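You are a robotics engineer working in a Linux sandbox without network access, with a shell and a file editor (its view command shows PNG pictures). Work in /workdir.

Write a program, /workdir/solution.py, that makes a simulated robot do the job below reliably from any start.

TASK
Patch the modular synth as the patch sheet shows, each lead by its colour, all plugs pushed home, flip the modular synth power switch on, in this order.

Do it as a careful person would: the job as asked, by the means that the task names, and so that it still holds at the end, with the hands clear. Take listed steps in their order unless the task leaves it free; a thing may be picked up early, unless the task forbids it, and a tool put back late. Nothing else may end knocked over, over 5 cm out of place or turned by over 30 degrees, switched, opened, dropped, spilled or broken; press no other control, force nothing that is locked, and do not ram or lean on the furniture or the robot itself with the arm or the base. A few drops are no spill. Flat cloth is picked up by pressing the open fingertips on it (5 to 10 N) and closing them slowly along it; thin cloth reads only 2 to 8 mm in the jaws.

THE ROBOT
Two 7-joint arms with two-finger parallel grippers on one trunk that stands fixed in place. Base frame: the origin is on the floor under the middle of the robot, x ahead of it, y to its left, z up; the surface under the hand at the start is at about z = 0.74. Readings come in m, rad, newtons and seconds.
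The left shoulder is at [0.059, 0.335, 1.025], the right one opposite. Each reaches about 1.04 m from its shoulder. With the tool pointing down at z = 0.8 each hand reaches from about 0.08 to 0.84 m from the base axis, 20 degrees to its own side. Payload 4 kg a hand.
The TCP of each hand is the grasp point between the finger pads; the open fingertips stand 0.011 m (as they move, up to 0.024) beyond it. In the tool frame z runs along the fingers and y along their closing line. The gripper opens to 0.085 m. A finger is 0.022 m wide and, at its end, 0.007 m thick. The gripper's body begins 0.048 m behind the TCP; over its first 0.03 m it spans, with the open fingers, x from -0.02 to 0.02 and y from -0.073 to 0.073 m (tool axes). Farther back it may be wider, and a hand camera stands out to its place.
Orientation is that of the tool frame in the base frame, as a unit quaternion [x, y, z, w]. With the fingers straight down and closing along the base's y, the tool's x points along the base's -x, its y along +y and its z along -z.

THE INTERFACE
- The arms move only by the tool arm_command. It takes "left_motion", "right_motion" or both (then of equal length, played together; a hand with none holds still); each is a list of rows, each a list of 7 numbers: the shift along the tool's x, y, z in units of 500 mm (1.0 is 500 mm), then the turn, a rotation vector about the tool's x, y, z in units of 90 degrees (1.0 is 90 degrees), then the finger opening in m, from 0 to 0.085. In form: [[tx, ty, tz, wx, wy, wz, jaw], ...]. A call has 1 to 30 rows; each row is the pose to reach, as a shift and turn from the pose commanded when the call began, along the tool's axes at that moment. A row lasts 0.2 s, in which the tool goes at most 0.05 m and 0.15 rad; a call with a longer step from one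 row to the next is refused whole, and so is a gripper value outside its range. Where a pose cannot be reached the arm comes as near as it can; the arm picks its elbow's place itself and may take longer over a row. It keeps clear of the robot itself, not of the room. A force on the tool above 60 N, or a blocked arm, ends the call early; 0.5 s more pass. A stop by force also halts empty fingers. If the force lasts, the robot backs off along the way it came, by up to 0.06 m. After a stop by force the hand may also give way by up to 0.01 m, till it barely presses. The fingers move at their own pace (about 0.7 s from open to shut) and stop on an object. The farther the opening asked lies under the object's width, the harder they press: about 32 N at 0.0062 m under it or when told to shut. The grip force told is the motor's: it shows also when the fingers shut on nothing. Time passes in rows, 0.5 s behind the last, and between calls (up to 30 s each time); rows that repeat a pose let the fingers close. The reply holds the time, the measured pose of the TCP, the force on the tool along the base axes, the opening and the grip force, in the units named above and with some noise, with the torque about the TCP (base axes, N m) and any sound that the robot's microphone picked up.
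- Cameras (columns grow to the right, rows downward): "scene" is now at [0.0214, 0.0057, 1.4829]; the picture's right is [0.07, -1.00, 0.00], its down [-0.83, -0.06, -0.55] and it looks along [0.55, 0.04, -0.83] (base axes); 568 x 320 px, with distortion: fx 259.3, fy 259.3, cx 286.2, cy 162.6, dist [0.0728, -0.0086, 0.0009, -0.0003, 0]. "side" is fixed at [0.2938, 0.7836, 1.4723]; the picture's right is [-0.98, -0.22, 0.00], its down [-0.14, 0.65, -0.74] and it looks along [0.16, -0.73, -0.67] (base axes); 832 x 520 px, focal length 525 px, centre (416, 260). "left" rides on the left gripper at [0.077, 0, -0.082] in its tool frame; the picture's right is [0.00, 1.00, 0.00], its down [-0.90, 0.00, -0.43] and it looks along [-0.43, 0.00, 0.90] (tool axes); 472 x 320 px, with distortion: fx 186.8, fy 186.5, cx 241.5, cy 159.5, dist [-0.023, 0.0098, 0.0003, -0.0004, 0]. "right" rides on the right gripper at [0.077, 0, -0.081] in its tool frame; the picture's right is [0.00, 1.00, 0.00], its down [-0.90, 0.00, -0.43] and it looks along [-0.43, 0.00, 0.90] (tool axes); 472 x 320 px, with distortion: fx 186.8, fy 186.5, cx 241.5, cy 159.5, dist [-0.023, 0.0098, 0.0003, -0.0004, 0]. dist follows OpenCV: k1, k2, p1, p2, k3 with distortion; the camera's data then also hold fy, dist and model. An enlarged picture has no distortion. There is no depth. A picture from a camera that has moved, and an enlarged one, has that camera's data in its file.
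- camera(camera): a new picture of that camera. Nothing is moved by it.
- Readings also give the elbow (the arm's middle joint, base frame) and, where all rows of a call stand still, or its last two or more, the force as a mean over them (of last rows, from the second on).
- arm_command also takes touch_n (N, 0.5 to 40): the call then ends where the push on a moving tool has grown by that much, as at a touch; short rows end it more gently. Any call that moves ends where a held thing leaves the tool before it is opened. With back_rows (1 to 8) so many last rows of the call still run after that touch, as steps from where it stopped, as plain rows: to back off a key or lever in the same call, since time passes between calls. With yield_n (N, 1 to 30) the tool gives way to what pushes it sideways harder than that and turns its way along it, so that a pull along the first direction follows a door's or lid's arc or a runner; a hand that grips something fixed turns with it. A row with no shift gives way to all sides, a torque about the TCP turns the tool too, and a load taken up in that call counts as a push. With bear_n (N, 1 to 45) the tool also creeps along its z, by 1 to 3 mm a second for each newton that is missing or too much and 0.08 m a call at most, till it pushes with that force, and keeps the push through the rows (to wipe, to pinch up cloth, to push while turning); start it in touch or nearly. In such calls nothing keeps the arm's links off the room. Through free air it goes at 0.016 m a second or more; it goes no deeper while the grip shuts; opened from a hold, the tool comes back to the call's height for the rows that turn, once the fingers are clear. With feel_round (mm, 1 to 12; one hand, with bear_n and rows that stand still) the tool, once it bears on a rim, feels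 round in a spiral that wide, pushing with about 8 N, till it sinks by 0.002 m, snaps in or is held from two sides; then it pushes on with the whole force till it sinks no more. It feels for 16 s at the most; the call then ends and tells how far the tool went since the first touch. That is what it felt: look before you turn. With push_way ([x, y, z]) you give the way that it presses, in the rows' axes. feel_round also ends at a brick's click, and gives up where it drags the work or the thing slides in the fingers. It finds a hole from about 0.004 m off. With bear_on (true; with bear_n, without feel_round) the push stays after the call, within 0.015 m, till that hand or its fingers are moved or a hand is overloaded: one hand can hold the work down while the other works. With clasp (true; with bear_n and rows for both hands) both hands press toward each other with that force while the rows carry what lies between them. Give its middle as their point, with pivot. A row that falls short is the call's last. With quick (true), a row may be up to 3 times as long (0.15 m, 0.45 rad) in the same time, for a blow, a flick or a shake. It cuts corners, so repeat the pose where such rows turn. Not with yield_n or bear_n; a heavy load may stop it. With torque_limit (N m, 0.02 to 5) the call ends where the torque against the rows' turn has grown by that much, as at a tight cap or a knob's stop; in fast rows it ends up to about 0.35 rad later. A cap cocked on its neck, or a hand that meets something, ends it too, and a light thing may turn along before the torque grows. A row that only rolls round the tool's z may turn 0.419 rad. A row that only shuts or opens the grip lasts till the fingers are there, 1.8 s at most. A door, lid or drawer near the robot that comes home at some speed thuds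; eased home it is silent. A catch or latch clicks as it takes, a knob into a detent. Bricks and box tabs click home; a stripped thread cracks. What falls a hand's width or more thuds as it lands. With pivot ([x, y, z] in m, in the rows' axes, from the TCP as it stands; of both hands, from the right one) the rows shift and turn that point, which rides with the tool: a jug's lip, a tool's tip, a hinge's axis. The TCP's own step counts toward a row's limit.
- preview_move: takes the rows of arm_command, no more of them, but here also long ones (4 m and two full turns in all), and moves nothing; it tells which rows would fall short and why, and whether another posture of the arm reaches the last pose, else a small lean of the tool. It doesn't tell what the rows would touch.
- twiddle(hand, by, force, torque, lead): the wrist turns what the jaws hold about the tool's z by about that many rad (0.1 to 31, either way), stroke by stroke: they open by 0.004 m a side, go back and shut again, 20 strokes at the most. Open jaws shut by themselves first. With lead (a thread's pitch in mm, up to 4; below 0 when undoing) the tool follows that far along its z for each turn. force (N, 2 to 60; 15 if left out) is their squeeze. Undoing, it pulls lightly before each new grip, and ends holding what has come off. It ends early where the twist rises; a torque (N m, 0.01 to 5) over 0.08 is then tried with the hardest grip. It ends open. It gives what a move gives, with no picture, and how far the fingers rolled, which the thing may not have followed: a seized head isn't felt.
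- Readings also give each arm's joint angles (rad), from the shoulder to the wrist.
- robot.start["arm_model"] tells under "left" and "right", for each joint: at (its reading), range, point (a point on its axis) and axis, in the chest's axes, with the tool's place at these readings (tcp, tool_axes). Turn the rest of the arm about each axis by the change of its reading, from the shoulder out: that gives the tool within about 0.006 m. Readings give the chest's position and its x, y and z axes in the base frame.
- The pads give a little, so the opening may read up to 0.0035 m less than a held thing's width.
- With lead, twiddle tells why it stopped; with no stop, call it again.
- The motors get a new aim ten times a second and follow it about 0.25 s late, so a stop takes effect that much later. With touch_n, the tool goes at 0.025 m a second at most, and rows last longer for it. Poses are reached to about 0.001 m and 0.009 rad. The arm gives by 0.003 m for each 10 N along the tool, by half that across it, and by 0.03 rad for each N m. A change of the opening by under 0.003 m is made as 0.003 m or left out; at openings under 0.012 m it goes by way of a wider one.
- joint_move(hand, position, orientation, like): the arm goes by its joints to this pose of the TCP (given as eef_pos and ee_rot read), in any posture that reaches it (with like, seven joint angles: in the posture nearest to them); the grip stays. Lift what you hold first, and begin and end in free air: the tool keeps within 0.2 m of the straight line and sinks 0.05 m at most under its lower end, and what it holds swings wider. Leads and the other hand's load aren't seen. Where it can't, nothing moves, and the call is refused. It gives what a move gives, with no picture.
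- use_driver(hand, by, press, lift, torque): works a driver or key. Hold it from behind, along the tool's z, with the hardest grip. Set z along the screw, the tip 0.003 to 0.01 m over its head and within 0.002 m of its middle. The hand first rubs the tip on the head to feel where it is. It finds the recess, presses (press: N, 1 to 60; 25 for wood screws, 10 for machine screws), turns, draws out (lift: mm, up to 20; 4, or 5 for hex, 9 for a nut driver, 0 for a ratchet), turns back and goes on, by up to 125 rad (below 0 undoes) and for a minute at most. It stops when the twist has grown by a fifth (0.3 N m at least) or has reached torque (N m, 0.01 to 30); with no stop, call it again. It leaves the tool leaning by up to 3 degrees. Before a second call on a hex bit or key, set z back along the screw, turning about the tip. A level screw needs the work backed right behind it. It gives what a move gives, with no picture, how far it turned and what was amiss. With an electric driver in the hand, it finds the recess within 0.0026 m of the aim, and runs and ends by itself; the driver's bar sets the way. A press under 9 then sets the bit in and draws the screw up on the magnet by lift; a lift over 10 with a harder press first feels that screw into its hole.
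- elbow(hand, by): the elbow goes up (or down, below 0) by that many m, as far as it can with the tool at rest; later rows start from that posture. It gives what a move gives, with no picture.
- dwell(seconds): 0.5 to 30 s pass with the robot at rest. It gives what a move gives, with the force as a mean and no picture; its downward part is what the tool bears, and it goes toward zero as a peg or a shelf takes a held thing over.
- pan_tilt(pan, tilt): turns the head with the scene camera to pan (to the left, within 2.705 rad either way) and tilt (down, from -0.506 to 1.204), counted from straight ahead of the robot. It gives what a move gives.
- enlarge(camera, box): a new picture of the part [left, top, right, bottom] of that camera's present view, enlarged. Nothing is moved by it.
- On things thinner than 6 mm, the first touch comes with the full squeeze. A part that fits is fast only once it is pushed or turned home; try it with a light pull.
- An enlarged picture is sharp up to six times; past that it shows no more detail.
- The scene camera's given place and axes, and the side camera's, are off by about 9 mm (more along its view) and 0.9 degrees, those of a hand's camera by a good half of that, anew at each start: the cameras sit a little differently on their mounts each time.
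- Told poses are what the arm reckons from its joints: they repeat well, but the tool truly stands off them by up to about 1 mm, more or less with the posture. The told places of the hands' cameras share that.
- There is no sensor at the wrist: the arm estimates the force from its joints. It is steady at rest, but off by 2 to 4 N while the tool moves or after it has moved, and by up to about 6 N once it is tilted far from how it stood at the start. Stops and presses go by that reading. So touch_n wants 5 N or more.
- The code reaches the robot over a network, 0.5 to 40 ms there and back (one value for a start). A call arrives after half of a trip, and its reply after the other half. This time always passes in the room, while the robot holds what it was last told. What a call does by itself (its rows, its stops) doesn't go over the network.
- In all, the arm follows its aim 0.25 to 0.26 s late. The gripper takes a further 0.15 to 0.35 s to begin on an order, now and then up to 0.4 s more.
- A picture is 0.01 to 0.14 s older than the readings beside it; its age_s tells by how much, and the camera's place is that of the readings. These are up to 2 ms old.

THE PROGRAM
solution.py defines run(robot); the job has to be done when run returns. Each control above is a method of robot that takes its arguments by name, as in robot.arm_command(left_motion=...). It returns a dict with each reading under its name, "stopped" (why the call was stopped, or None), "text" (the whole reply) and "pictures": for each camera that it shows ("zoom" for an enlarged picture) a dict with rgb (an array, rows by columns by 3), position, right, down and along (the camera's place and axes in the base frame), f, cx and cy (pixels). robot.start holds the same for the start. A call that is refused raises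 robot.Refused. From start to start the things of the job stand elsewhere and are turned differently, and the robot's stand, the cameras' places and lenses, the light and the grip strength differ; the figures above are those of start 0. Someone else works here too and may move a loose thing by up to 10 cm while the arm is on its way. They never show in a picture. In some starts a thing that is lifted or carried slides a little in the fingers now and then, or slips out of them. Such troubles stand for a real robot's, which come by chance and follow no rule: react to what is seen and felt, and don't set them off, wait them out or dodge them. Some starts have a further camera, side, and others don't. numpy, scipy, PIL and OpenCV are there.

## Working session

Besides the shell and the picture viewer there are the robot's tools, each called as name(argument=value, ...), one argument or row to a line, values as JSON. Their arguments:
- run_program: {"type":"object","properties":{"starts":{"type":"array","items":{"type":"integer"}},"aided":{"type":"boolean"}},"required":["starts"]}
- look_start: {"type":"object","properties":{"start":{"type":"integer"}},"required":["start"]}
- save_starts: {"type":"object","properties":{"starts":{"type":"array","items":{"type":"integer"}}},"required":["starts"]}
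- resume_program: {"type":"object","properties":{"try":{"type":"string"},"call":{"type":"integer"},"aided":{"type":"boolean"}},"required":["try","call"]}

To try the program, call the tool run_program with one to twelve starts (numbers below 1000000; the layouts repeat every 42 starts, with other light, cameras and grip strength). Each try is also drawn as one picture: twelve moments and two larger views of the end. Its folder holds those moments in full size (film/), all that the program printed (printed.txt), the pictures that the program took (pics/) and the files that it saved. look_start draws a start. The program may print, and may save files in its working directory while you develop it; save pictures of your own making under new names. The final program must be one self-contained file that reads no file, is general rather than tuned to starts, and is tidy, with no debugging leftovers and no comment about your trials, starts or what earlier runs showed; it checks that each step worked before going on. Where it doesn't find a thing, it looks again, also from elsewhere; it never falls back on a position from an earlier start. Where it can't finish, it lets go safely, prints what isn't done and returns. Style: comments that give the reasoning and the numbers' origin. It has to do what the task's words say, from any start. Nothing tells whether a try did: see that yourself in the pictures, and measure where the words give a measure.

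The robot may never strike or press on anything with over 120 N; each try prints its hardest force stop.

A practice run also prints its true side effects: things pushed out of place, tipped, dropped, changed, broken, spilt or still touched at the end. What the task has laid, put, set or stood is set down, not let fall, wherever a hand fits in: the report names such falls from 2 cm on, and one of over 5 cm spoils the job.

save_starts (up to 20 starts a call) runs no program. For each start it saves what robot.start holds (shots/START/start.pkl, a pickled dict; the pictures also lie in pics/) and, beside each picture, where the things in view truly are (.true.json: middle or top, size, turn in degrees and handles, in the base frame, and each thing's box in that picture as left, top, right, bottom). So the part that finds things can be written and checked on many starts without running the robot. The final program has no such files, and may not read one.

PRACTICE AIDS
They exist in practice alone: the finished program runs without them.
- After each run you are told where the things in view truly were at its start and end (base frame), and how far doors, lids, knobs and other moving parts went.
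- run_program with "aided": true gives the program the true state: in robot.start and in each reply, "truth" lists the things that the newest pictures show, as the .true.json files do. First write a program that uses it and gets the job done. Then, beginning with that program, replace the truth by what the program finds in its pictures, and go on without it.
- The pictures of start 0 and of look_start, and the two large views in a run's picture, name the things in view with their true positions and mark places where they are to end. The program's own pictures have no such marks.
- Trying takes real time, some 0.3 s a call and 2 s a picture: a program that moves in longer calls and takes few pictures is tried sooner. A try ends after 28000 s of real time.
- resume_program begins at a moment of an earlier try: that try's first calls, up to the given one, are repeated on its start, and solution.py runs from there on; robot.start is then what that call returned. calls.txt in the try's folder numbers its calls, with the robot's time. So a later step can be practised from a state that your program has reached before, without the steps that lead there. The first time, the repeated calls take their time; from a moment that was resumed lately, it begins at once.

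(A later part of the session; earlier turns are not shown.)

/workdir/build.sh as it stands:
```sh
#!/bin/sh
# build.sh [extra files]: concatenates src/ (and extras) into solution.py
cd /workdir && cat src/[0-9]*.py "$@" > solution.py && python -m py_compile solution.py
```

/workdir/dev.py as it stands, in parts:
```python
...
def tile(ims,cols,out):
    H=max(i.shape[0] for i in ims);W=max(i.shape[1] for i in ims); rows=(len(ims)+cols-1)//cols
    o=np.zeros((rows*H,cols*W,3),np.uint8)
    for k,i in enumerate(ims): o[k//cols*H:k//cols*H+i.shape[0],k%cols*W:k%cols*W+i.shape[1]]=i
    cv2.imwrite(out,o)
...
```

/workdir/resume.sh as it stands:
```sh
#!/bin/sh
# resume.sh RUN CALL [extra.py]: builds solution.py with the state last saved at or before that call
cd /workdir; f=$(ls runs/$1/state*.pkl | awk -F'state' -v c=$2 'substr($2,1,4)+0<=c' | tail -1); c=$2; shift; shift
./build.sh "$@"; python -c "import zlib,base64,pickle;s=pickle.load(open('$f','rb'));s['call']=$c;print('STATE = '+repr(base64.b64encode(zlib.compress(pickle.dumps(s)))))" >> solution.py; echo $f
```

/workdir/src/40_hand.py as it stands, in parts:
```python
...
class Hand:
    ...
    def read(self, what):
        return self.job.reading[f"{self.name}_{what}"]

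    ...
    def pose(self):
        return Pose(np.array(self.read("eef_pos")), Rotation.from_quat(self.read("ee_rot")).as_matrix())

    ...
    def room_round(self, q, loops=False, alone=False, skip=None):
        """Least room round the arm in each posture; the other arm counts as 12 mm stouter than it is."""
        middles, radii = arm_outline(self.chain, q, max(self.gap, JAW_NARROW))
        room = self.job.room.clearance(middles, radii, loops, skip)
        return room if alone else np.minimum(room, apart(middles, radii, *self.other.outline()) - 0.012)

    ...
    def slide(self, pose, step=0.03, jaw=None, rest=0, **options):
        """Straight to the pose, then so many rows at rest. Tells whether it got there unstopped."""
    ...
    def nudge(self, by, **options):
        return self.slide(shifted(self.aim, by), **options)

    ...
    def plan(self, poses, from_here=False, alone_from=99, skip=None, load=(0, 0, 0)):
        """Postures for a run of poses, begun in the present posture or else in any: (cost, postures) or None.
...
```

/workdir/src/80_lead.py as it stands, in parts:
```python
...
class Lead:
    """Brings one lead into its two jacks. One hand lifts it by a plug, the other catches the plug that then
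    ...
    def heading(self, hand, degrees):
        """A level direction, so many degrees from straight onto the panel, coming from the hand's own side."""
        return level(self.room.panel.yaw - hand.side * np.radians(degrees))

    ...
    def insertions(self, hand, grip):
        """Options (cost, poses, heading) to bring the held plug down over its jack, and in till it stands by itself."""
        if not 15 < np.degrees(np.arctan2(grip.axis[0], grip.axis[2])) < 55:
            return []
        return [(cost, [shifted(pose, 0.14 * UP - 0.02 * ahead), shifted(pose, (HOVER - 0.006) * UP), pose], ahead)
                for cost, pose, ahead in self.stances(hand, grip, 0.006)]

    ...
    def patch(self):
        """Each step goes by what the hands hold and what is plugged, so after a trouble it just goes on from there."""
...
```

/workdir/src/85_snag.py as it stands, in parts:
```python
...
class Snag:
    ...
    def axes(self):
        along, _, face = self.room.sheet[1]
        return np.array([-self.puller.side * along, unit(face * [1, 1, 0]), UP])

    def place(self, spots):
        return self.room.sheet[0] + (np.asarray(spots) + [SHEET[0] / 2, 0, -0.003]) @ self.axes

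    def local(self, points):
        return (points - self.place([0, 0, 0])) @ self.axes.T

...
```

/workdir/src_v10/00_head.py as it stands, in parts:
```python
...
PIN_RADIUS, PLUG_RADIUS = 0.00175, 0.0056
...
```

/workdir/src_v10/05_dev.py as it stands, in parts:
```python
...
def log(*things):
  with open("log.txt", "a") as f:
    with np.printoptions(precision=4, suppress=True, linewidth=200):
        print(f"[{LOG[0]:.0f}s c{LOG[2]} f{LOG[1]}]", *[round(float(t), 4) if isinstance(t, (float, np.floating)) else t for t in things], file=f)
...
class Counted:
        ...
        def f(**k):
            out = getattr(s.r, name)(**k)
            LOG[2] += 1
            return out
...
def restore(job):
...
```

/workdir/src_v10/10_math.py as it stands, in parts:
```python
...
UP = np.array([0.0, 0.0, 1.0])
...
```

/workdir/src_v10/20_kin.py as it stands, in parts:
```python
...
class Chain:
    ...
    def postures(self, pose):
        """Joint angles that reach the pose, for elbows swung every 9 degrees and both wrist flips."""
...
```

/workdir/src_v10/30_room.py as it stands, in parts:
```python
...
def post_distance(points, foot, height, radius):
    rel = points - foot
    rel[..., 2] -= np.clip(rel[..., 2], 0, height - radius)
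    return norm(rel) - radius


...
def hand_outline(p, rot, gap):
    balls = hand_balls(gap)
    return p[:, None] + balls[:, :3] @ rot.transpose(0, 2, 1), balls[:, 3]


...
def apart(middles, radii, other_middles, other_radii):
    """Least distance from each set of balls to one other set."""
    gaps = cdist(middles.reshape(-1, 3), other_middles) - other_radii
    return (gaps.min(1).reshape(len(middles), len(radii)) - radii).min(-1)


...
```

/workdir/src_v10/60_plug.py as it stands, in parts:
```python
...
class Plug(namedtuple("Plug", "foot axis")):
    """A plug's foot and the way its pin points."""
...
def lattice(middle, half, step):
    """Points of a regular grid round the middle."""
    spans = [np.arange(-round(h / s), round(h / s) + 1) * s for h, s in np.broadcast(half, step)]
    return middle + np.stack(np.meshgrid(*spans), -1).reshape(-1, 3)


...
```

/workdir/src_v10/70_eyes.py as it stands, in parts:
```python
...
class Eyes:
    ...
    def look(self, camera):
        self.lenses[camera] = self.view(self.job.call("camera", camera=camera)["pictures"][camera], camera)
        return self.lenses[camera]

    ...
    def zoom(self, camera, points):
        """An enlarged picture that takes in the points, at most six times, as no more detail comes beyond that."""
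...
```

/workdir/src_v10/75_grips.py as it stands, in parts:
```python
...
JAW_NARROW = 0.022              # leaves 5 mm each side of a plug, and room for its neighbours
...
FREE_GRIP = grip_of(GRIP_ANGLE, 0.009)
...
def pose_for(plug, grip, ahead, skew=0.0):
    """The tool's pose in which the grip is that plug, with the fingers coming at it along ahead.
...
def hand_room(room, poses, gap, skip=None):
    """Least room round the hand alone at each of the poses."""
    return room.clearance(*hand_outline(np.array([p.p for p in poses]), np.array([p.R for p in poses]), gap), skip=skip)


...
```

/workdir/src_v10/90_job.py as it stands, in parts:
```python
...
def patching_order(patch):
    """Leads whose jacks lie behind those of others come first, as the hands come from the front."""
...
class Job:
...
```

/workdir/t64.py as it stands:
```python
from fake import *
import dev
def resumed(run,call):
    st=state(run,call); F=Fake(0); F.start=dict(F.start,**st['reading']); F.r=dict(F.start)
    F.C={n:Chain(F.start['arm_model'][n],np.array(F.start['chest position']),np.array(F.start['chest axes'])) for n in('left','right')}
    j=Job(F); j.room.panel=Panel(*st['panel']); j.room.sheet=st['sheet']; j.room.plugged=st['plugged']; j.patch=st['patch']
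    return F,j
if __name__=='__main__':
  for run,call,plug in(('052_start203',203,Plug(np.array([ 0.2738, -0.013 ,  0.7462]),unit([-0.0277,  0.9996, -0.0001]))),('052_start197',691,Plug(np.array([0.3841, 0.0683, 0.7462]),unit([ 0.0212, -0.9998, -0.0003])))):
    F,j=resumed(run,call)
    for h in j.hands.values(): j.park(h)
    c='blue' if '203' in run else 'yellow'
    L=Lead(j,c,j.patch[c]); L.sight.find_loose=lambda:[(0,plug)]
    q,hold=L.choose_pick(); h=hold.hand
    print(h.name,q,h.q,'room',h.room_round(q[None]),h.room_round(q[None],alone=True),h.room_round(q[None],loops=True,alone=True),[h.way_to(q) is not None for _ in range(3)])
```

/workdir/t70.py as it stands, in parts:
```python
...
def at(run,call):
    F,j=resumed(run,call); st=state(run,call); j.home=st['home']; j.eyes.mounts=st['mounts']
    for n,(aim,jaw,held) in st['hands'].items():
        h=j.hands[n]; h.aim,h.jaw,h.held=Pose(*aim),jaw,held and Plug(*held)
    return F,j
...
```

View /workdir/v/a.png

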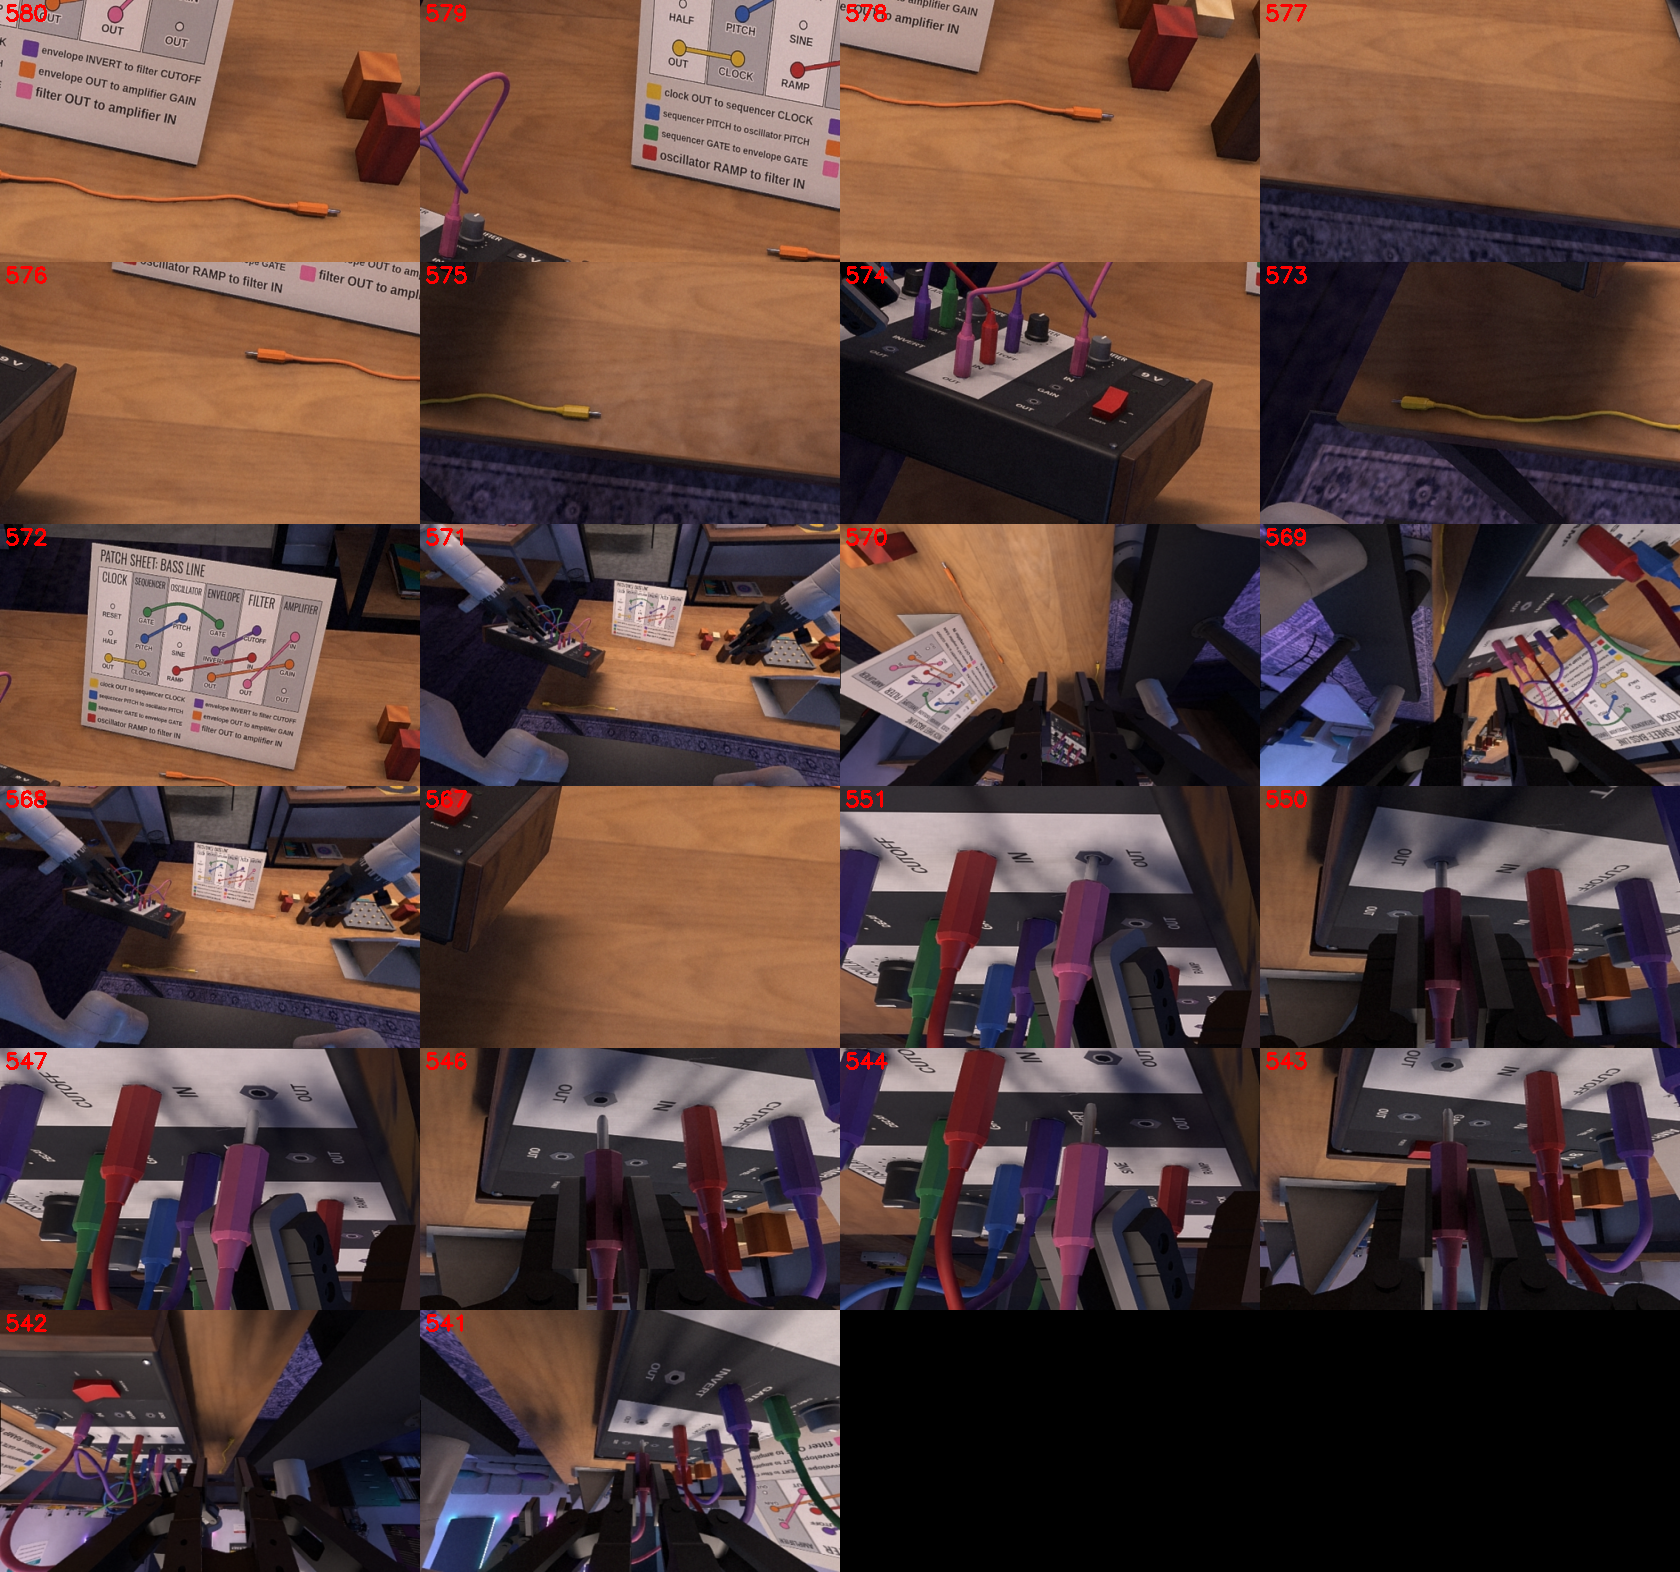

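```bash
cd /workdir && export OMP_NUM_THREADS=1
cat > x22.py <<'E'

def work(self):
    restore(self); self.powered = True
    for h in self.hands.values(): h.aim = h.pose; h.held = None; h.jaw = JAW_NARROW
    l = self.hands["left"]; P = self.room.panel
    def pics(what):
        log(what, P.local(l.pose.p), l.force, self.reading["stopped"])
        self.eyes.zoom("scene", lattice(P.place([0.04, -0.05, 0.1]), (0.1, 0.09, 0.08), 0.02)); self.eyes.look("right")
    pics("start"); start = l.aim
    up = lambda: (self.room.table + 0.27 - l.pose.p[2]) * (UP - 0.4 * l.pose.R[:, 2] * [1, 1, 0])
    l.nudge(up(), touch_n=6); pics("rise")
    l.slide(start); pics("back")
    l.nudge(-0.07 * P.axes[1], touch_n=6); pics("front")
    l.nudge(up(), touch_n=6); pics("rise2")
Job.work = work
Job.clear_hands = lambda s: None
E
./resume.sh 064_start243 561 x22.py
```

```text
runs/064_start243/state0540_insert2.pkl
```

resume_program(
  try="064_start243",
  call=561,
)

```text
start 243: the program ran to its end; ended at 712 s after 18 calls; force stops 0; side effects: none; picture: runs/066_start243/film.png
truly, at the start (base frame, m): yellow patch lead middle [0.28, 0.311, 0.743]; yellow plug middle [0.276, 0.486, 0.746], turned -3.0 degrees; yellow plug middle [0.283, 0.138, 0.746], turned -3.0 degrees; blue patch lead middle [0.351, -0.212, 0.744]; blue plug middle [0.257, -0.068, 0.746], turned -64.0 degrees; blue plug middle [0.393, -0.377, 0.746], turned 3.0 degrees; green patch lead middle [0.342, 0.337, 0.743]; green plug middle [0.354, 0.511, 0.746], turned -8.0 degrees; green plug middle [0.33, 0.164, 0.746], turned -7.0 degrees; red patch lead middle [0.332, -0.067, 0.743]; red plug middle [0.318, 0.104, 0.746], turned 4.0 degrees; red plug middle [0.325,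 -0.24, 0.746], turned 0.0 degrees; purple patch lead middle [0.567, 0.309, 0.743]; purple plug middle [0.545, 0.481, 0.746], turned 4.0 degrees; purple plug middle [0.591, 0.136, 0.746], turned 3.0 degrees; orange patch lead middle [0.642, -0.124, 0.743]
truly, at the end (base frame, m): yellow patch lead middle [0.28, 0.311, 0.743]; yellow plug middle [0.276, 0.486, 0.746], turned -3.0 degrees; yellow plug middle [0.283, 0.138, 0.746], turned -3.0 degrees; blue patch lead middle [0.493, 0.165, 0.862]; blue plug middle [0.466, 0.131, 0.81], turned -1.0 degrees; blue plug middle [0.428, 0.187, 0.81], turned -19.0 degrees; green patch lead middle [0.53, 0.121, 0.84]; green plug middle [0.463, 0.189, 0.811], turned -51.0 degrees; green plug middle [0.468, 0.057, 0.808], turned -99.0 degrees; red patch lead middle [0.43, 0.086, 0.903]; red plug middle [0.396, 0.127, 0.81], turned -97.0 degrees; red plug middle [0.438, 0.013, 0.815], turned -117.0 degrees; purple patch lead middle [0.396, -0.026, 0.821]; purple plug middle [0.434, 0.071, 0.815], turned -57.0 degrees; purple plug middle [0.358, -0.162, 0.751], turned -172.0 degrees; orange patch lead middle [0.642, -0.124, 0.743]
```

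```bash
cd /workdir && export OMP_NUM_THREADS=1; cat runs/066_start243/log.txt | cut -c1-200; python3 - <<'E'
from dev import *
import glob
fs=sorted(glob.glob('runs/066_start243/pics/*.png'))
fs=[f for f in fs if 'side' not in f][-14:-4]
fs=fs[0::2]+fs[1::2]
tile([cv2.resize(cv2.imread(f),(336,210)) for f in fs],5,'v/a.png'); print([f[-14:] for f in fs])
E
```

```text
[0s c561 f0] start [ 0.0555 -0.0737  0.0877] [ 0.5 -1.6 -4.7] None
[701s c564 f0] rise [ 0.026  -0.0814  0.2078] [ 0.9 -0.2 -1.8] None
[703s c567 f0] back [ 0.0559 -0.075   0.0869] [-0.5 -1.6 -2.8] None
[706s c570 f0] front [ 0.0562 -0.1389  0.0878] [-1.2 -2.2 -3.2] None
[712s c573 f0] rise2 [ 0.0272 -0.1463  0.2081] [-0.3 -3.4 -3.7] None
[712s c579 f0] END True Counter()
['s/613_zoom.png', 's/616_zoom.png', 's/619_zoom.png', 's/623_zoom.png', 's/626_zoom.png', '/614_right.png', '/617_right.png', '/620_right.png', '/624_right.png', '/627_right.png']
```

View /workdir/runs/066_start243/film.png

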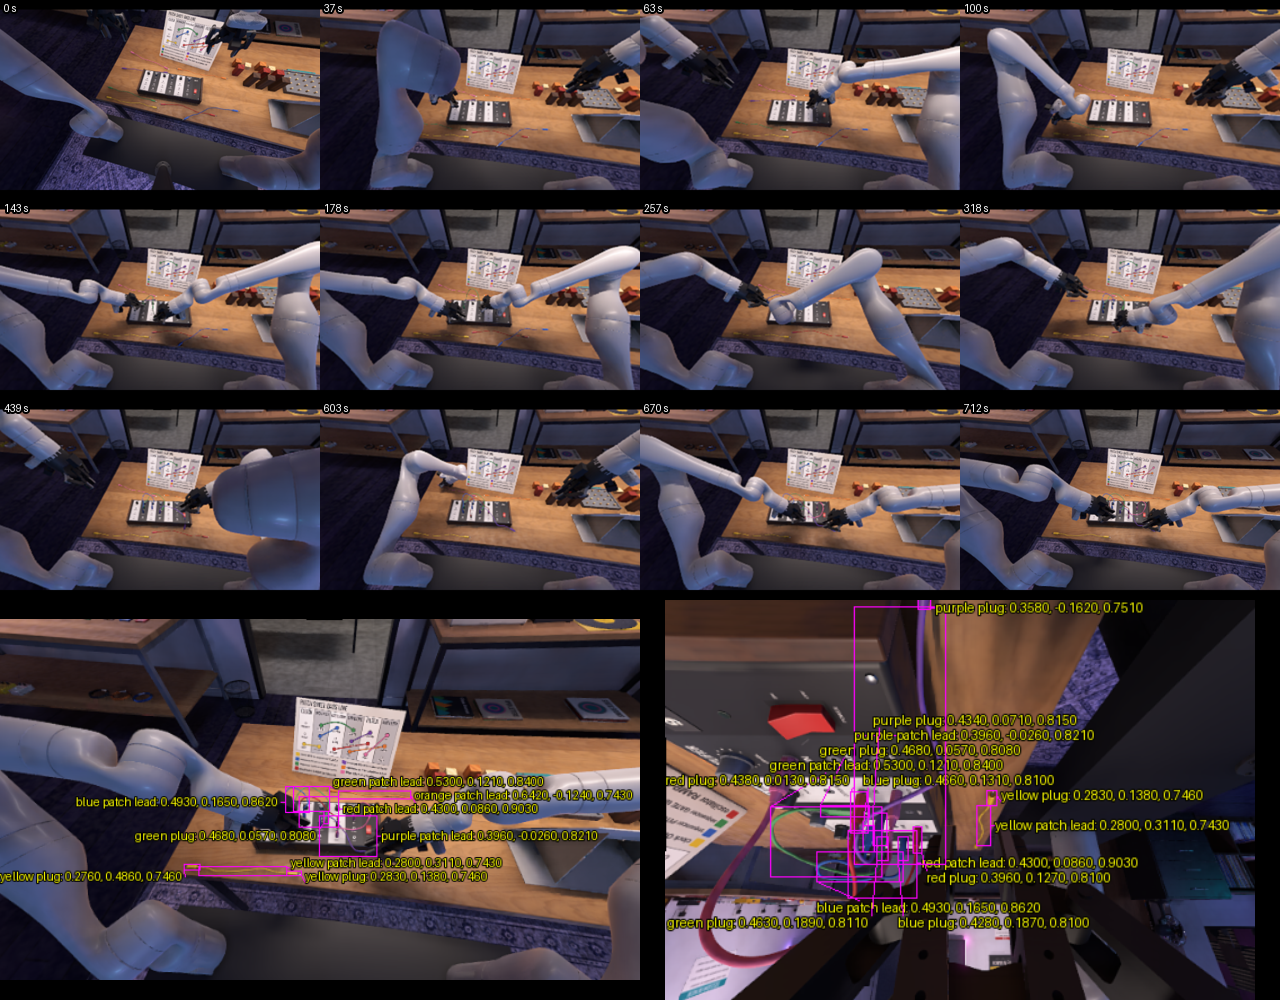

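```bash
cd /workdir && export OMP_NUM_THREADS=1; cat > t94.py <<'E'
import re,glob,numpy as np
for d in sorted(glob.glob('runs/0*')):
    n=int(d[5:8])
    if n not in (38,52,56,59,64): continue
    L=open(d+'/log.txt').read().split('\n'); col=None; row=[]; org=''; after=None
    for l in L:
        m=re.match(r'\[(\d+)s c(\d+) f\d+\] (.*)',l)
        if not m: continue
        t=m.group(3); w=t.split()[0]
        if w=='calibrated': org=t[11:27]
        if t.startswith('====='): col=t.split()[1]; after=True
        if w=='second' and col in('pink','orange','purple','red'):
            v=[float(x) for x in re.findall(r'-?\d+\.\d*',t)]
            side=1 if 'left' in t else -1
            row.append(f'{col[:2]}{int(round(-side*np.degrees(np.arctan2(v[1],v[0]))/15)*15)}')
        if w=='synth' and after:
            after=False; v=[float(x) for x in re.findall(r'-?\d+\.\d*',t.split(']',1)[1])]
            if v[4]<.4 or np.hypot(v[0],v[1])>2.5: row.append(f'<{np.hypot(v[0],v[1]):.0f}mm,{v[4]:.1f}>')
    if any(x in('pi45','pi60','pi75','or75') or '<' in x for x in row): print(d[5:],int(d.split('start')[1])%42,org,' '.join(row))
E
python3 t94.py
```

```text
038_start127 1 [0.5146 0.201  0 pu30 re60 pi60 or75
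038_start130 4 [0.4651 0.1341 0 pu60 re75 pi0 or75
052_start188 20 [ 0.624  -0.0472 pu30 <4mm,1.0> re45 <3mm,1.0> pi30 <4mm,1.0> or0 or0
052_start195 27 [0.5035 0.0023 0 pu30 re60 pi30 <3mm,1.0> or0 <3mm,1.0>
052_start199 31 [0.413  0.0116 0 pu30 re90 pi45 or15
052_start203 35 [0.4491 0.1355 0 pu75 re75 pi75 <4mm,0.2> or75
056_start19 19 [ 0.3978 -0.0383 pu30 re30 pi45 or30
056_start199 31 [0.413  0.0118 0 pu15 <3mm,1.0> re75 re75 or15 re90 re75 re75 re90 re-15
056_start3 3 [ 0.4984 -0.0318 pu30 <3mm,1.0> re45 or0
056_start35 35 [0.4506 0.135  0 pu60 re75 pi15 or75
056_start38 38 [0.4679 0.125  0 re75 or75
059_start223 13 [0.4042 0.0547 0 pu75 re75 pi75 or75
059_start234 24 [0.5131 0.0384 0 pu30 re45 pi30 <3mm,1.0> or0
059_start3 3 [ 0.4981 -0.0316 pu30 <3mm,1.0> re30 or0
059_start38 38 [0.4679 0.1251 0 pu60 re75 pi60 or0
064_start122 38 [0.4673 0.1261 0 pu60 re75 pi15 or75
064_start243 33 [0.4538 0.1299 0 pu60 re75 pi75 <5mm,0.1> or75 re90 re75 pu15
064_start246 36 [0.415  0.0981 0 pu75 re90 pi75 or75
```

```bash
cd /workdir && export OMP_NUM_THREADS=1; cat > t95.py <<'E'
from t70 import *
F,j=at('064_start243',540)
order=patching_order(j.patch); P=j.room.panel
print('   ',*[f'{d:9d}' for d in range(-15,106,15)])
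for i,c in enumerate(order):
    L=Lead(j,c,j.patch[c]); done=order[:i]
    first=sorted(L.jacks,key=lambda h:L.jacks[h][1])[0]
    for hand in (first,first.other):
        j.room.plugged={k:d for d in done for k in j.patch[d]}
        if hand is not first: j.room.plugged[L.jacks[first]]=c
        jack=L.jacks[hand]; row=[]
        for deg in range(-15,106,15):
            pose=pose_for(Plug(L.jack(hand)+.006*UP,-UP),FREE_GRIP,L.heading(hand,deg))
            if hand_room(j.room,[pose],2*PLUG_RADIUS,jack)[0]<.002: row.append('        -'); continue
            m,r=hand_outline(pose.p[None],pose.R[None],JAW_NARROW)
            cab=[(post_distance(m,P.jack(o),.11,.003)-r).min() for o in j.room.plugged if o!=jack]
            cost=abs(deg-60)/45+sum(60*max(0,.025-x) for x in cab)
            pts=[np.linspace(*[P.jack(k) for k in j.patch[d]],7)[:,None]+np.array([.07,.1,.13])[:,None]*UP for d in done]
            room=min([apart(m,r,p.reshape(-1,3),np.zeros(21))[0] for p in pts],default=.099)
            row.append(f'{cost:4.1f}/{room*1e3:4.0f}')
        print(c[:3],hand.name[0],*row)
E
python3 t95.py; cat src/75_grips.py
```

```text
          -15         0        15        30        45        60        75        90       105
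gre l  1.7/  99  1.3/  99  1.0/  99  0.7/  99  0.3/  99  0.0/  99  0.3/  99  0.7/  99  1.0/  99
gre r  1.7/  99  1.3/  99  1.0/  99  0.7/  99  0.3/  99  0.0/  99  0.3/  99  0.7/  99  1.0/  99
blu r  2.4/  11  1.5/  19  1.8/  11  2.1/   3  2.3/  -2  2.1/  -8  2.6/  -9  2.2/  -9  3.2/  -9
blu l  1.7/  43  1.3/  47  1.0/  47  0.9/  43  0.8/  40  0.8/  35  1.3/  29  1.7/  20  2.2/  12
pur r  2.4/  17  1.4/  28  1.0/  40  0.7/  50  0.3/  56  0.0/  59  0.3/  63  0.7/  67  1.0/  63
pur l  1.7/  47  1.3/  47  1.0/  43  0.9/  29  1.5/  10  2.3/  -4  4.9/  -7  7.3/ -28  8.2/ -30
red r  2.4/  17  1.4/  28  1.0/  39  0.9/  43  0.8/  40  0.8/  35  1.3/  29  1.7/  20  2.2/  12
red l  1.7/  47  1.3/  59  1.0/  47  0.7/  36  0.6/  25  1.2/  10  2.7/  -3  4.5/ -11  5.6/ -18
pin r  4.6/  -4  2.7/   8  1.4/  23  0.7/  34  0.3/  46  0.0/  57  0.3/  63  0.7/  67  1.0/  63
pin l  1.7/  46  1.3/  42  1.0/  31  0.9/  20  1.5/   5  2.2/  -5  5.2/ -16  9.9/ -33 12.6/ -21
ora r  4.6/  -4  2.7/   8  1.4/  18  0.9/  29  0.8/  36  0.8/  35  1.3/  29  1.7/  20  2.2/  12
ora l  2.4/  17  1.5/  26  1.8/  17  2.3/   7  2.8/  -2  2.9/  -7  3.8/ -10  6.0/  -8  9.4/ -19
yel l  1.7/  47  1.3/  59  1.0/  64  0.7/  67  0.3/  71  0.0/  75  0.3/  71  0.7/  67  1.0/  63
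yel r  2.4/  40  1.5/  28  1.8/  17  2.3/   8  3.2/  -2  3.2/  -7  7.1/ -17 12.3/ -28 15.7/ -26
# ---------------------------------------------------------------- grips

PAD = 0.011                     # half a finger's width
GRIP_ANGLE = np.radians(40)     # between tool and plug: with less the palm meets the cable, with more the camera the panel
JAW_NARROW = 0.022              # leaves 5 mm each side of a plug, and room for its neighbours
JAW_WIDE = 0.085
EMPTY = 0.0012                  # the opening reads less than this only on nothing; the 4 mm cable reads 2.5 mm


def grip_of(angle, depth, flipped=False, bare=0.008):
    """A plug in tool axes, at that angle to the fingers, its pin on the camera's side unless flipped. The pads
    reach past its axis by depth and leave so much of the body bare, to stay off the panel when it is home."""
    side, tip = -1 if flipped else 1, fingertip(2 * PLUG_RADIUS)
    sin, cos = np.sin(angle), np.cos(angle)
    axis, ahead = np.array([side * sin, 0, cos]), np.array([-side * cos, 0, sin])
    return Plug((tip * cos + PAD * sin + bare) * axis + (tip * sin + PAD * abs(cos) - depth) * ahead, axis)


# For a plug that hangs or stands free: deeper would hide its outline from the other hand's camera.
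FREE_GRIP = grip_of(GRIP_ANGLE, 0.009)
# The pads' lowest corners close round the cable's sleeve just behind the body and push on its shoulder.
SHOULDER_GRIP = grip_of(GRIP_ANGLE, 2 * PAD * np.cos(GRIP_ANGLE), bare=BODY + 0.001)


def pose_for(plug, grip, ahead, skew=0.0):
    """The tool's pose in which the grip is that plug, with the fingers coming at it along ahead.
    With skew they stand turned about that way, and will swing a loose plug into line as they close."""
    if skew:
        axis = rotation(skew * ahead) @ plug.axis
        hub = max(0.02, (grip.foot - fingertip(0) * UP) @ grip.axis)      # the pads' corner comes 20 mm or more behind the foot
        plug = Plug(plug.at(-hub) + hub * axis, axis)
    axes = frame(plug.axis, ahead) @ frame(grip.axis, UP).T
    return Pose(plug.foot - axes @ grip.foot, axes)


def hand_room(room, poses, gap, skip=None):
    """Least room round the hand alone at each of the poses."""
    return room.clearance(*hand_outline(np.array([p.p for p in poses]), np.array([p.R for p in poses]), gap), skip=skip)


def in_turns(hands, courses):
    """Shares two hands' courses out in turns, so that they keep apart and the lead between them stays slack.
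    Gives [(hand, postures)] with the fewest turns, or None."""
    (middles_a, radii_a), (middles_b, radii_b) = (arm_outline(h.chain, q, h.gap) for h, q in zip(hands, courses))
    room = np.array([apart(middles_b, radii_b, middles, radii_a) for middles in middles_a])
    ends = []
    for hand, q in zip(hands, courses):
        p, rot = hand.chain.forward(q)[:2]
        ends.append(p + rot @ hand.held.at(-BODY))
    span = ends[0][:, None] - ends[1]
    # A level span needs 70 mm of the cable for its two bends, a hanging one has only one bend.
    slack = np.maximum(CABLE - 0.07 + 0.15 * abs(span[..., 2]), norm(span[0, 0]) + 0.002) - norm(span)
    fine = (room > min(0.012, room[0, 0] - 0.002)) & (slack > 0)
    ways, queue = {(0, 0): []}, [(0, 0)]
    for here in queue:
        for k in (0, 1):
            there = list(here)
            while there[k] + 1 < fine.shape[k]:
                there[k] += 1
                if not fine[tuple(there)]:
                    break
                if tuple(there) not in ways:
                    ways[tuple(there)] = ways[here] + [(hands[k], courses[k][here[k]:there[k] + 1])]
                    queue.append(tuple(there))
    return ways.get((fine.shape[0] - 1, fine.shape[1] - 1))
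```

```bash
cd /workdir && export OMP_NUM_THREADS=1; cat > t96.py <<'E'
from t70 import *
import re
def calls(run,col):
    out=[];c=None
    for l in open(f'runs/{run}/log.txt'):
        m=re.match(r'\[(\d+)s c(\d+) f\d+\] (.*)',l)
        if not m: continue
        if m.group(3).startswith('====='): c=m.group(3).split()[1]
        if m.group(3).startswith('second') and c==col: out.append(int(m.group(2)))
    return out
if __name__=='__main__':
  for run in ('064_start243','052_start203','059_start223','064_start246','059_start38','064_start122'):
    call=calls(run,'pink')[0]
    F,j=at(run,call); L=Lead(j,'pink',j.patch['pink']); h=j.hands['left']
    print(run,call,j.room.panel.origin.round(3),'q',h.q.round(2),'grip',np.degrees(np.arctan2(h.held.axis[0],h.held.axis[2])).round())
    for cost,poses,ahead in L.insertions(h,h.held):
        deg=round(-np.degrees(np.arctan2(ahead[1],ahead[0])-j.room.panel.yaw))
        a=h.plan(poses,from_here=True,alone_from=0); b=h.plan(poses,alone_from=0); c=h.plan(poses[1:],alone_from=0)
        q=h.chain.postures(poses[-1]); 
        print('  ',deg,round(cost,1),'here',a and round(a[0],1),'any',b and round(b[0],1),'low',c and round(c[0],1),len(q),h.room_round(q,alone=True).max().round(3), b and b[1][-1].round(1))
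E
python3 t96.py 2>&1 | grep -v "^   \(90\|105\|120\|-30\) "
```

```text
064_start243 536 [0.453 0.131 0.802] q [-0.59  1.01 -1.47  2.29 -1.83 -0.44 -0.17] grip 44.0
   15 1.0 here None any 1.6 low 1.9 68 0.019 [ 0.4  1.  -1.2  2.3 -1.3 -1.6 -2.6]
   0 1.3 here None any 0.8 low 0.6 64 0.019 [ 0.6  1.  -1.   2.2 -1.5 -1.5 -2.7]
   -15 1.7 here None any 0.7 low 0.6 68 0.019 [ 1.3  0.7  0.   2.  -2.  -0.9 -2.5]
   75 4.9 here 1.9 any 1.8 low 1.9 66 0.009 [-0.5  1.2 -1.3  2.4 -0.9 -0.6 -1.1]
052_start203 635 [0.448 0.136 0.802] q [-0.64  1.01 -1.47  2.29 -2.   -0.45  0.07] grip 40.0
   15 1.0 here None any 1.9 low 2.3 75 0.018 [ 0.3  1.  -1.2  2.4 -1.3 -1.5 -2.5]
   0 1.3 here None any 0.8 low 0.7 72 0.018 [ 0.5  1.  -1.2  2.2 -1.4 -1.6 -2.6]
   -15 1.7 here None any 0.8 low 0.7 74 0.018 [ 1.3  0.6  0.   2.1 -2.  -0.8 -2.5]
   75 5.0 here 1.5 any 1.4 low 1.5 69 0.007 [-0.5  1.1 -1.4  2.3 -1.2 -0.6 -0.9]
059_start223 655 [0.417 0.063 0.802] q [-0.61  1.   -1.49  2.35 -1.97 -0.43  0.02] grip 48.0
   15 1.0 here None any None low None 68 -0.012 None
   0 1.3 here None any None low None 66 -0.023 None
   -15 1.7 here None any 1.3 low 0.7 68 0.016 [ 0.9  1.  -1.   1.9 -1.6 -1.7 -2.7]
   75 4.9 here 2.5 any 2.5 low 2.3 45 0.007 [-1.9 -1.  -1.9  2.4 -1.9  1.6 -0.5]
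064_start246 539 [0.415 0.098 0.801] q [-0.48  1.   -1.5   2.36 -1.63 -0.47 -0.45] grip 45.0
   15 1.0 here None any None low 1.6 70 0.005 None
   0 1.3 here None any None low None 64 -0.007 None
   -15 1.7 here None any 0.7 low 0.6 68 0.017 [ 1.   0.8 -0.7  1.9 -1.8 -1.3 -2.7]
   75 4.9 here 2.6 any 2.8 low 2.7 29 0.008 [-0.3  1.2 -1.3  2.4 -0.8 -0.7 -1.3]
059_start38 724 [0.467 0.125 0.803] q [-0.58  0.96 -1.72  2.44 -1.5  -0.67 -0.94] grip 43.0
   15 1.0 here None any 1.4 low 1.7 74 0.019 [ 0.3  1.  -1.2  2.3 -1.2 -1.5 -2.4]
   0 1.3 here None any 0.6 low 0.4 71 0.019 [ 0.5  1.1 -1.2  2.2 -1.4 -1.6 -2.6]
   -15 1.7 here None any 0.6 low 0.4 68 0.019 [ 0.6  1.  -1.   2.  -1.6 -1.6 -2.7]
   60 2.0 here 2.3 any 2.5 low 2.5 35 0.013 [-0.3  1.1 -1.3  2.4 -0.8 -0.8 -1.5]
   75 4.8 here 1.4 any 1.2 low 0.9 67 0.008 [-0.5  1.2 -1.3  2.3 -1.1 -0.5 -0.8]
064_start122 722 [0.467 0.127 0.803] q [-0.57  0.95 -1.72  2.44 -1.49 -0.68 -0.97] grip 39.0
   30 0.8 here 2.5 any 2.0 low 2.3 45 0.018 [ 0.1  1.1 -1.4  2.4 -1.1 -1.4 -2.1]
   15 1.0 here 1.9 any 1.1 low 1.2 74 0.018 [ 0.3  1.  -1.2  2.3 -1.3 -1.4 -2.4]
   45 1.3 here 2.4 any 2.4 low 2.6 36 0.016 [-0.1  1.1 -1.4  2.4 -1.  -1.1 -1.8]
   0 1.3 here None any 0.5 low 0.4 68 0.018 [ 0.4  1.  -1.2  2.2 -1.4 -1.5 -2.5]
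   -15 1.7 here None any 0.5 low 0.4 72 0.018 [ 0.6  1.  -1.   2.  -1.6 -1.5 -2.6]
   60 2.0 here 1.8 any 1.7 low 1.9 75 0.011 [-0.3  1.1 -1.4  2.4 -1.  -0.8 -1.4]
   75 4.9 here 1.1 any 0.8 low 0.5 74 0.008 [-0.4  1.1 -1.4  2.3 -1.3 -0.6 -0.8]
```

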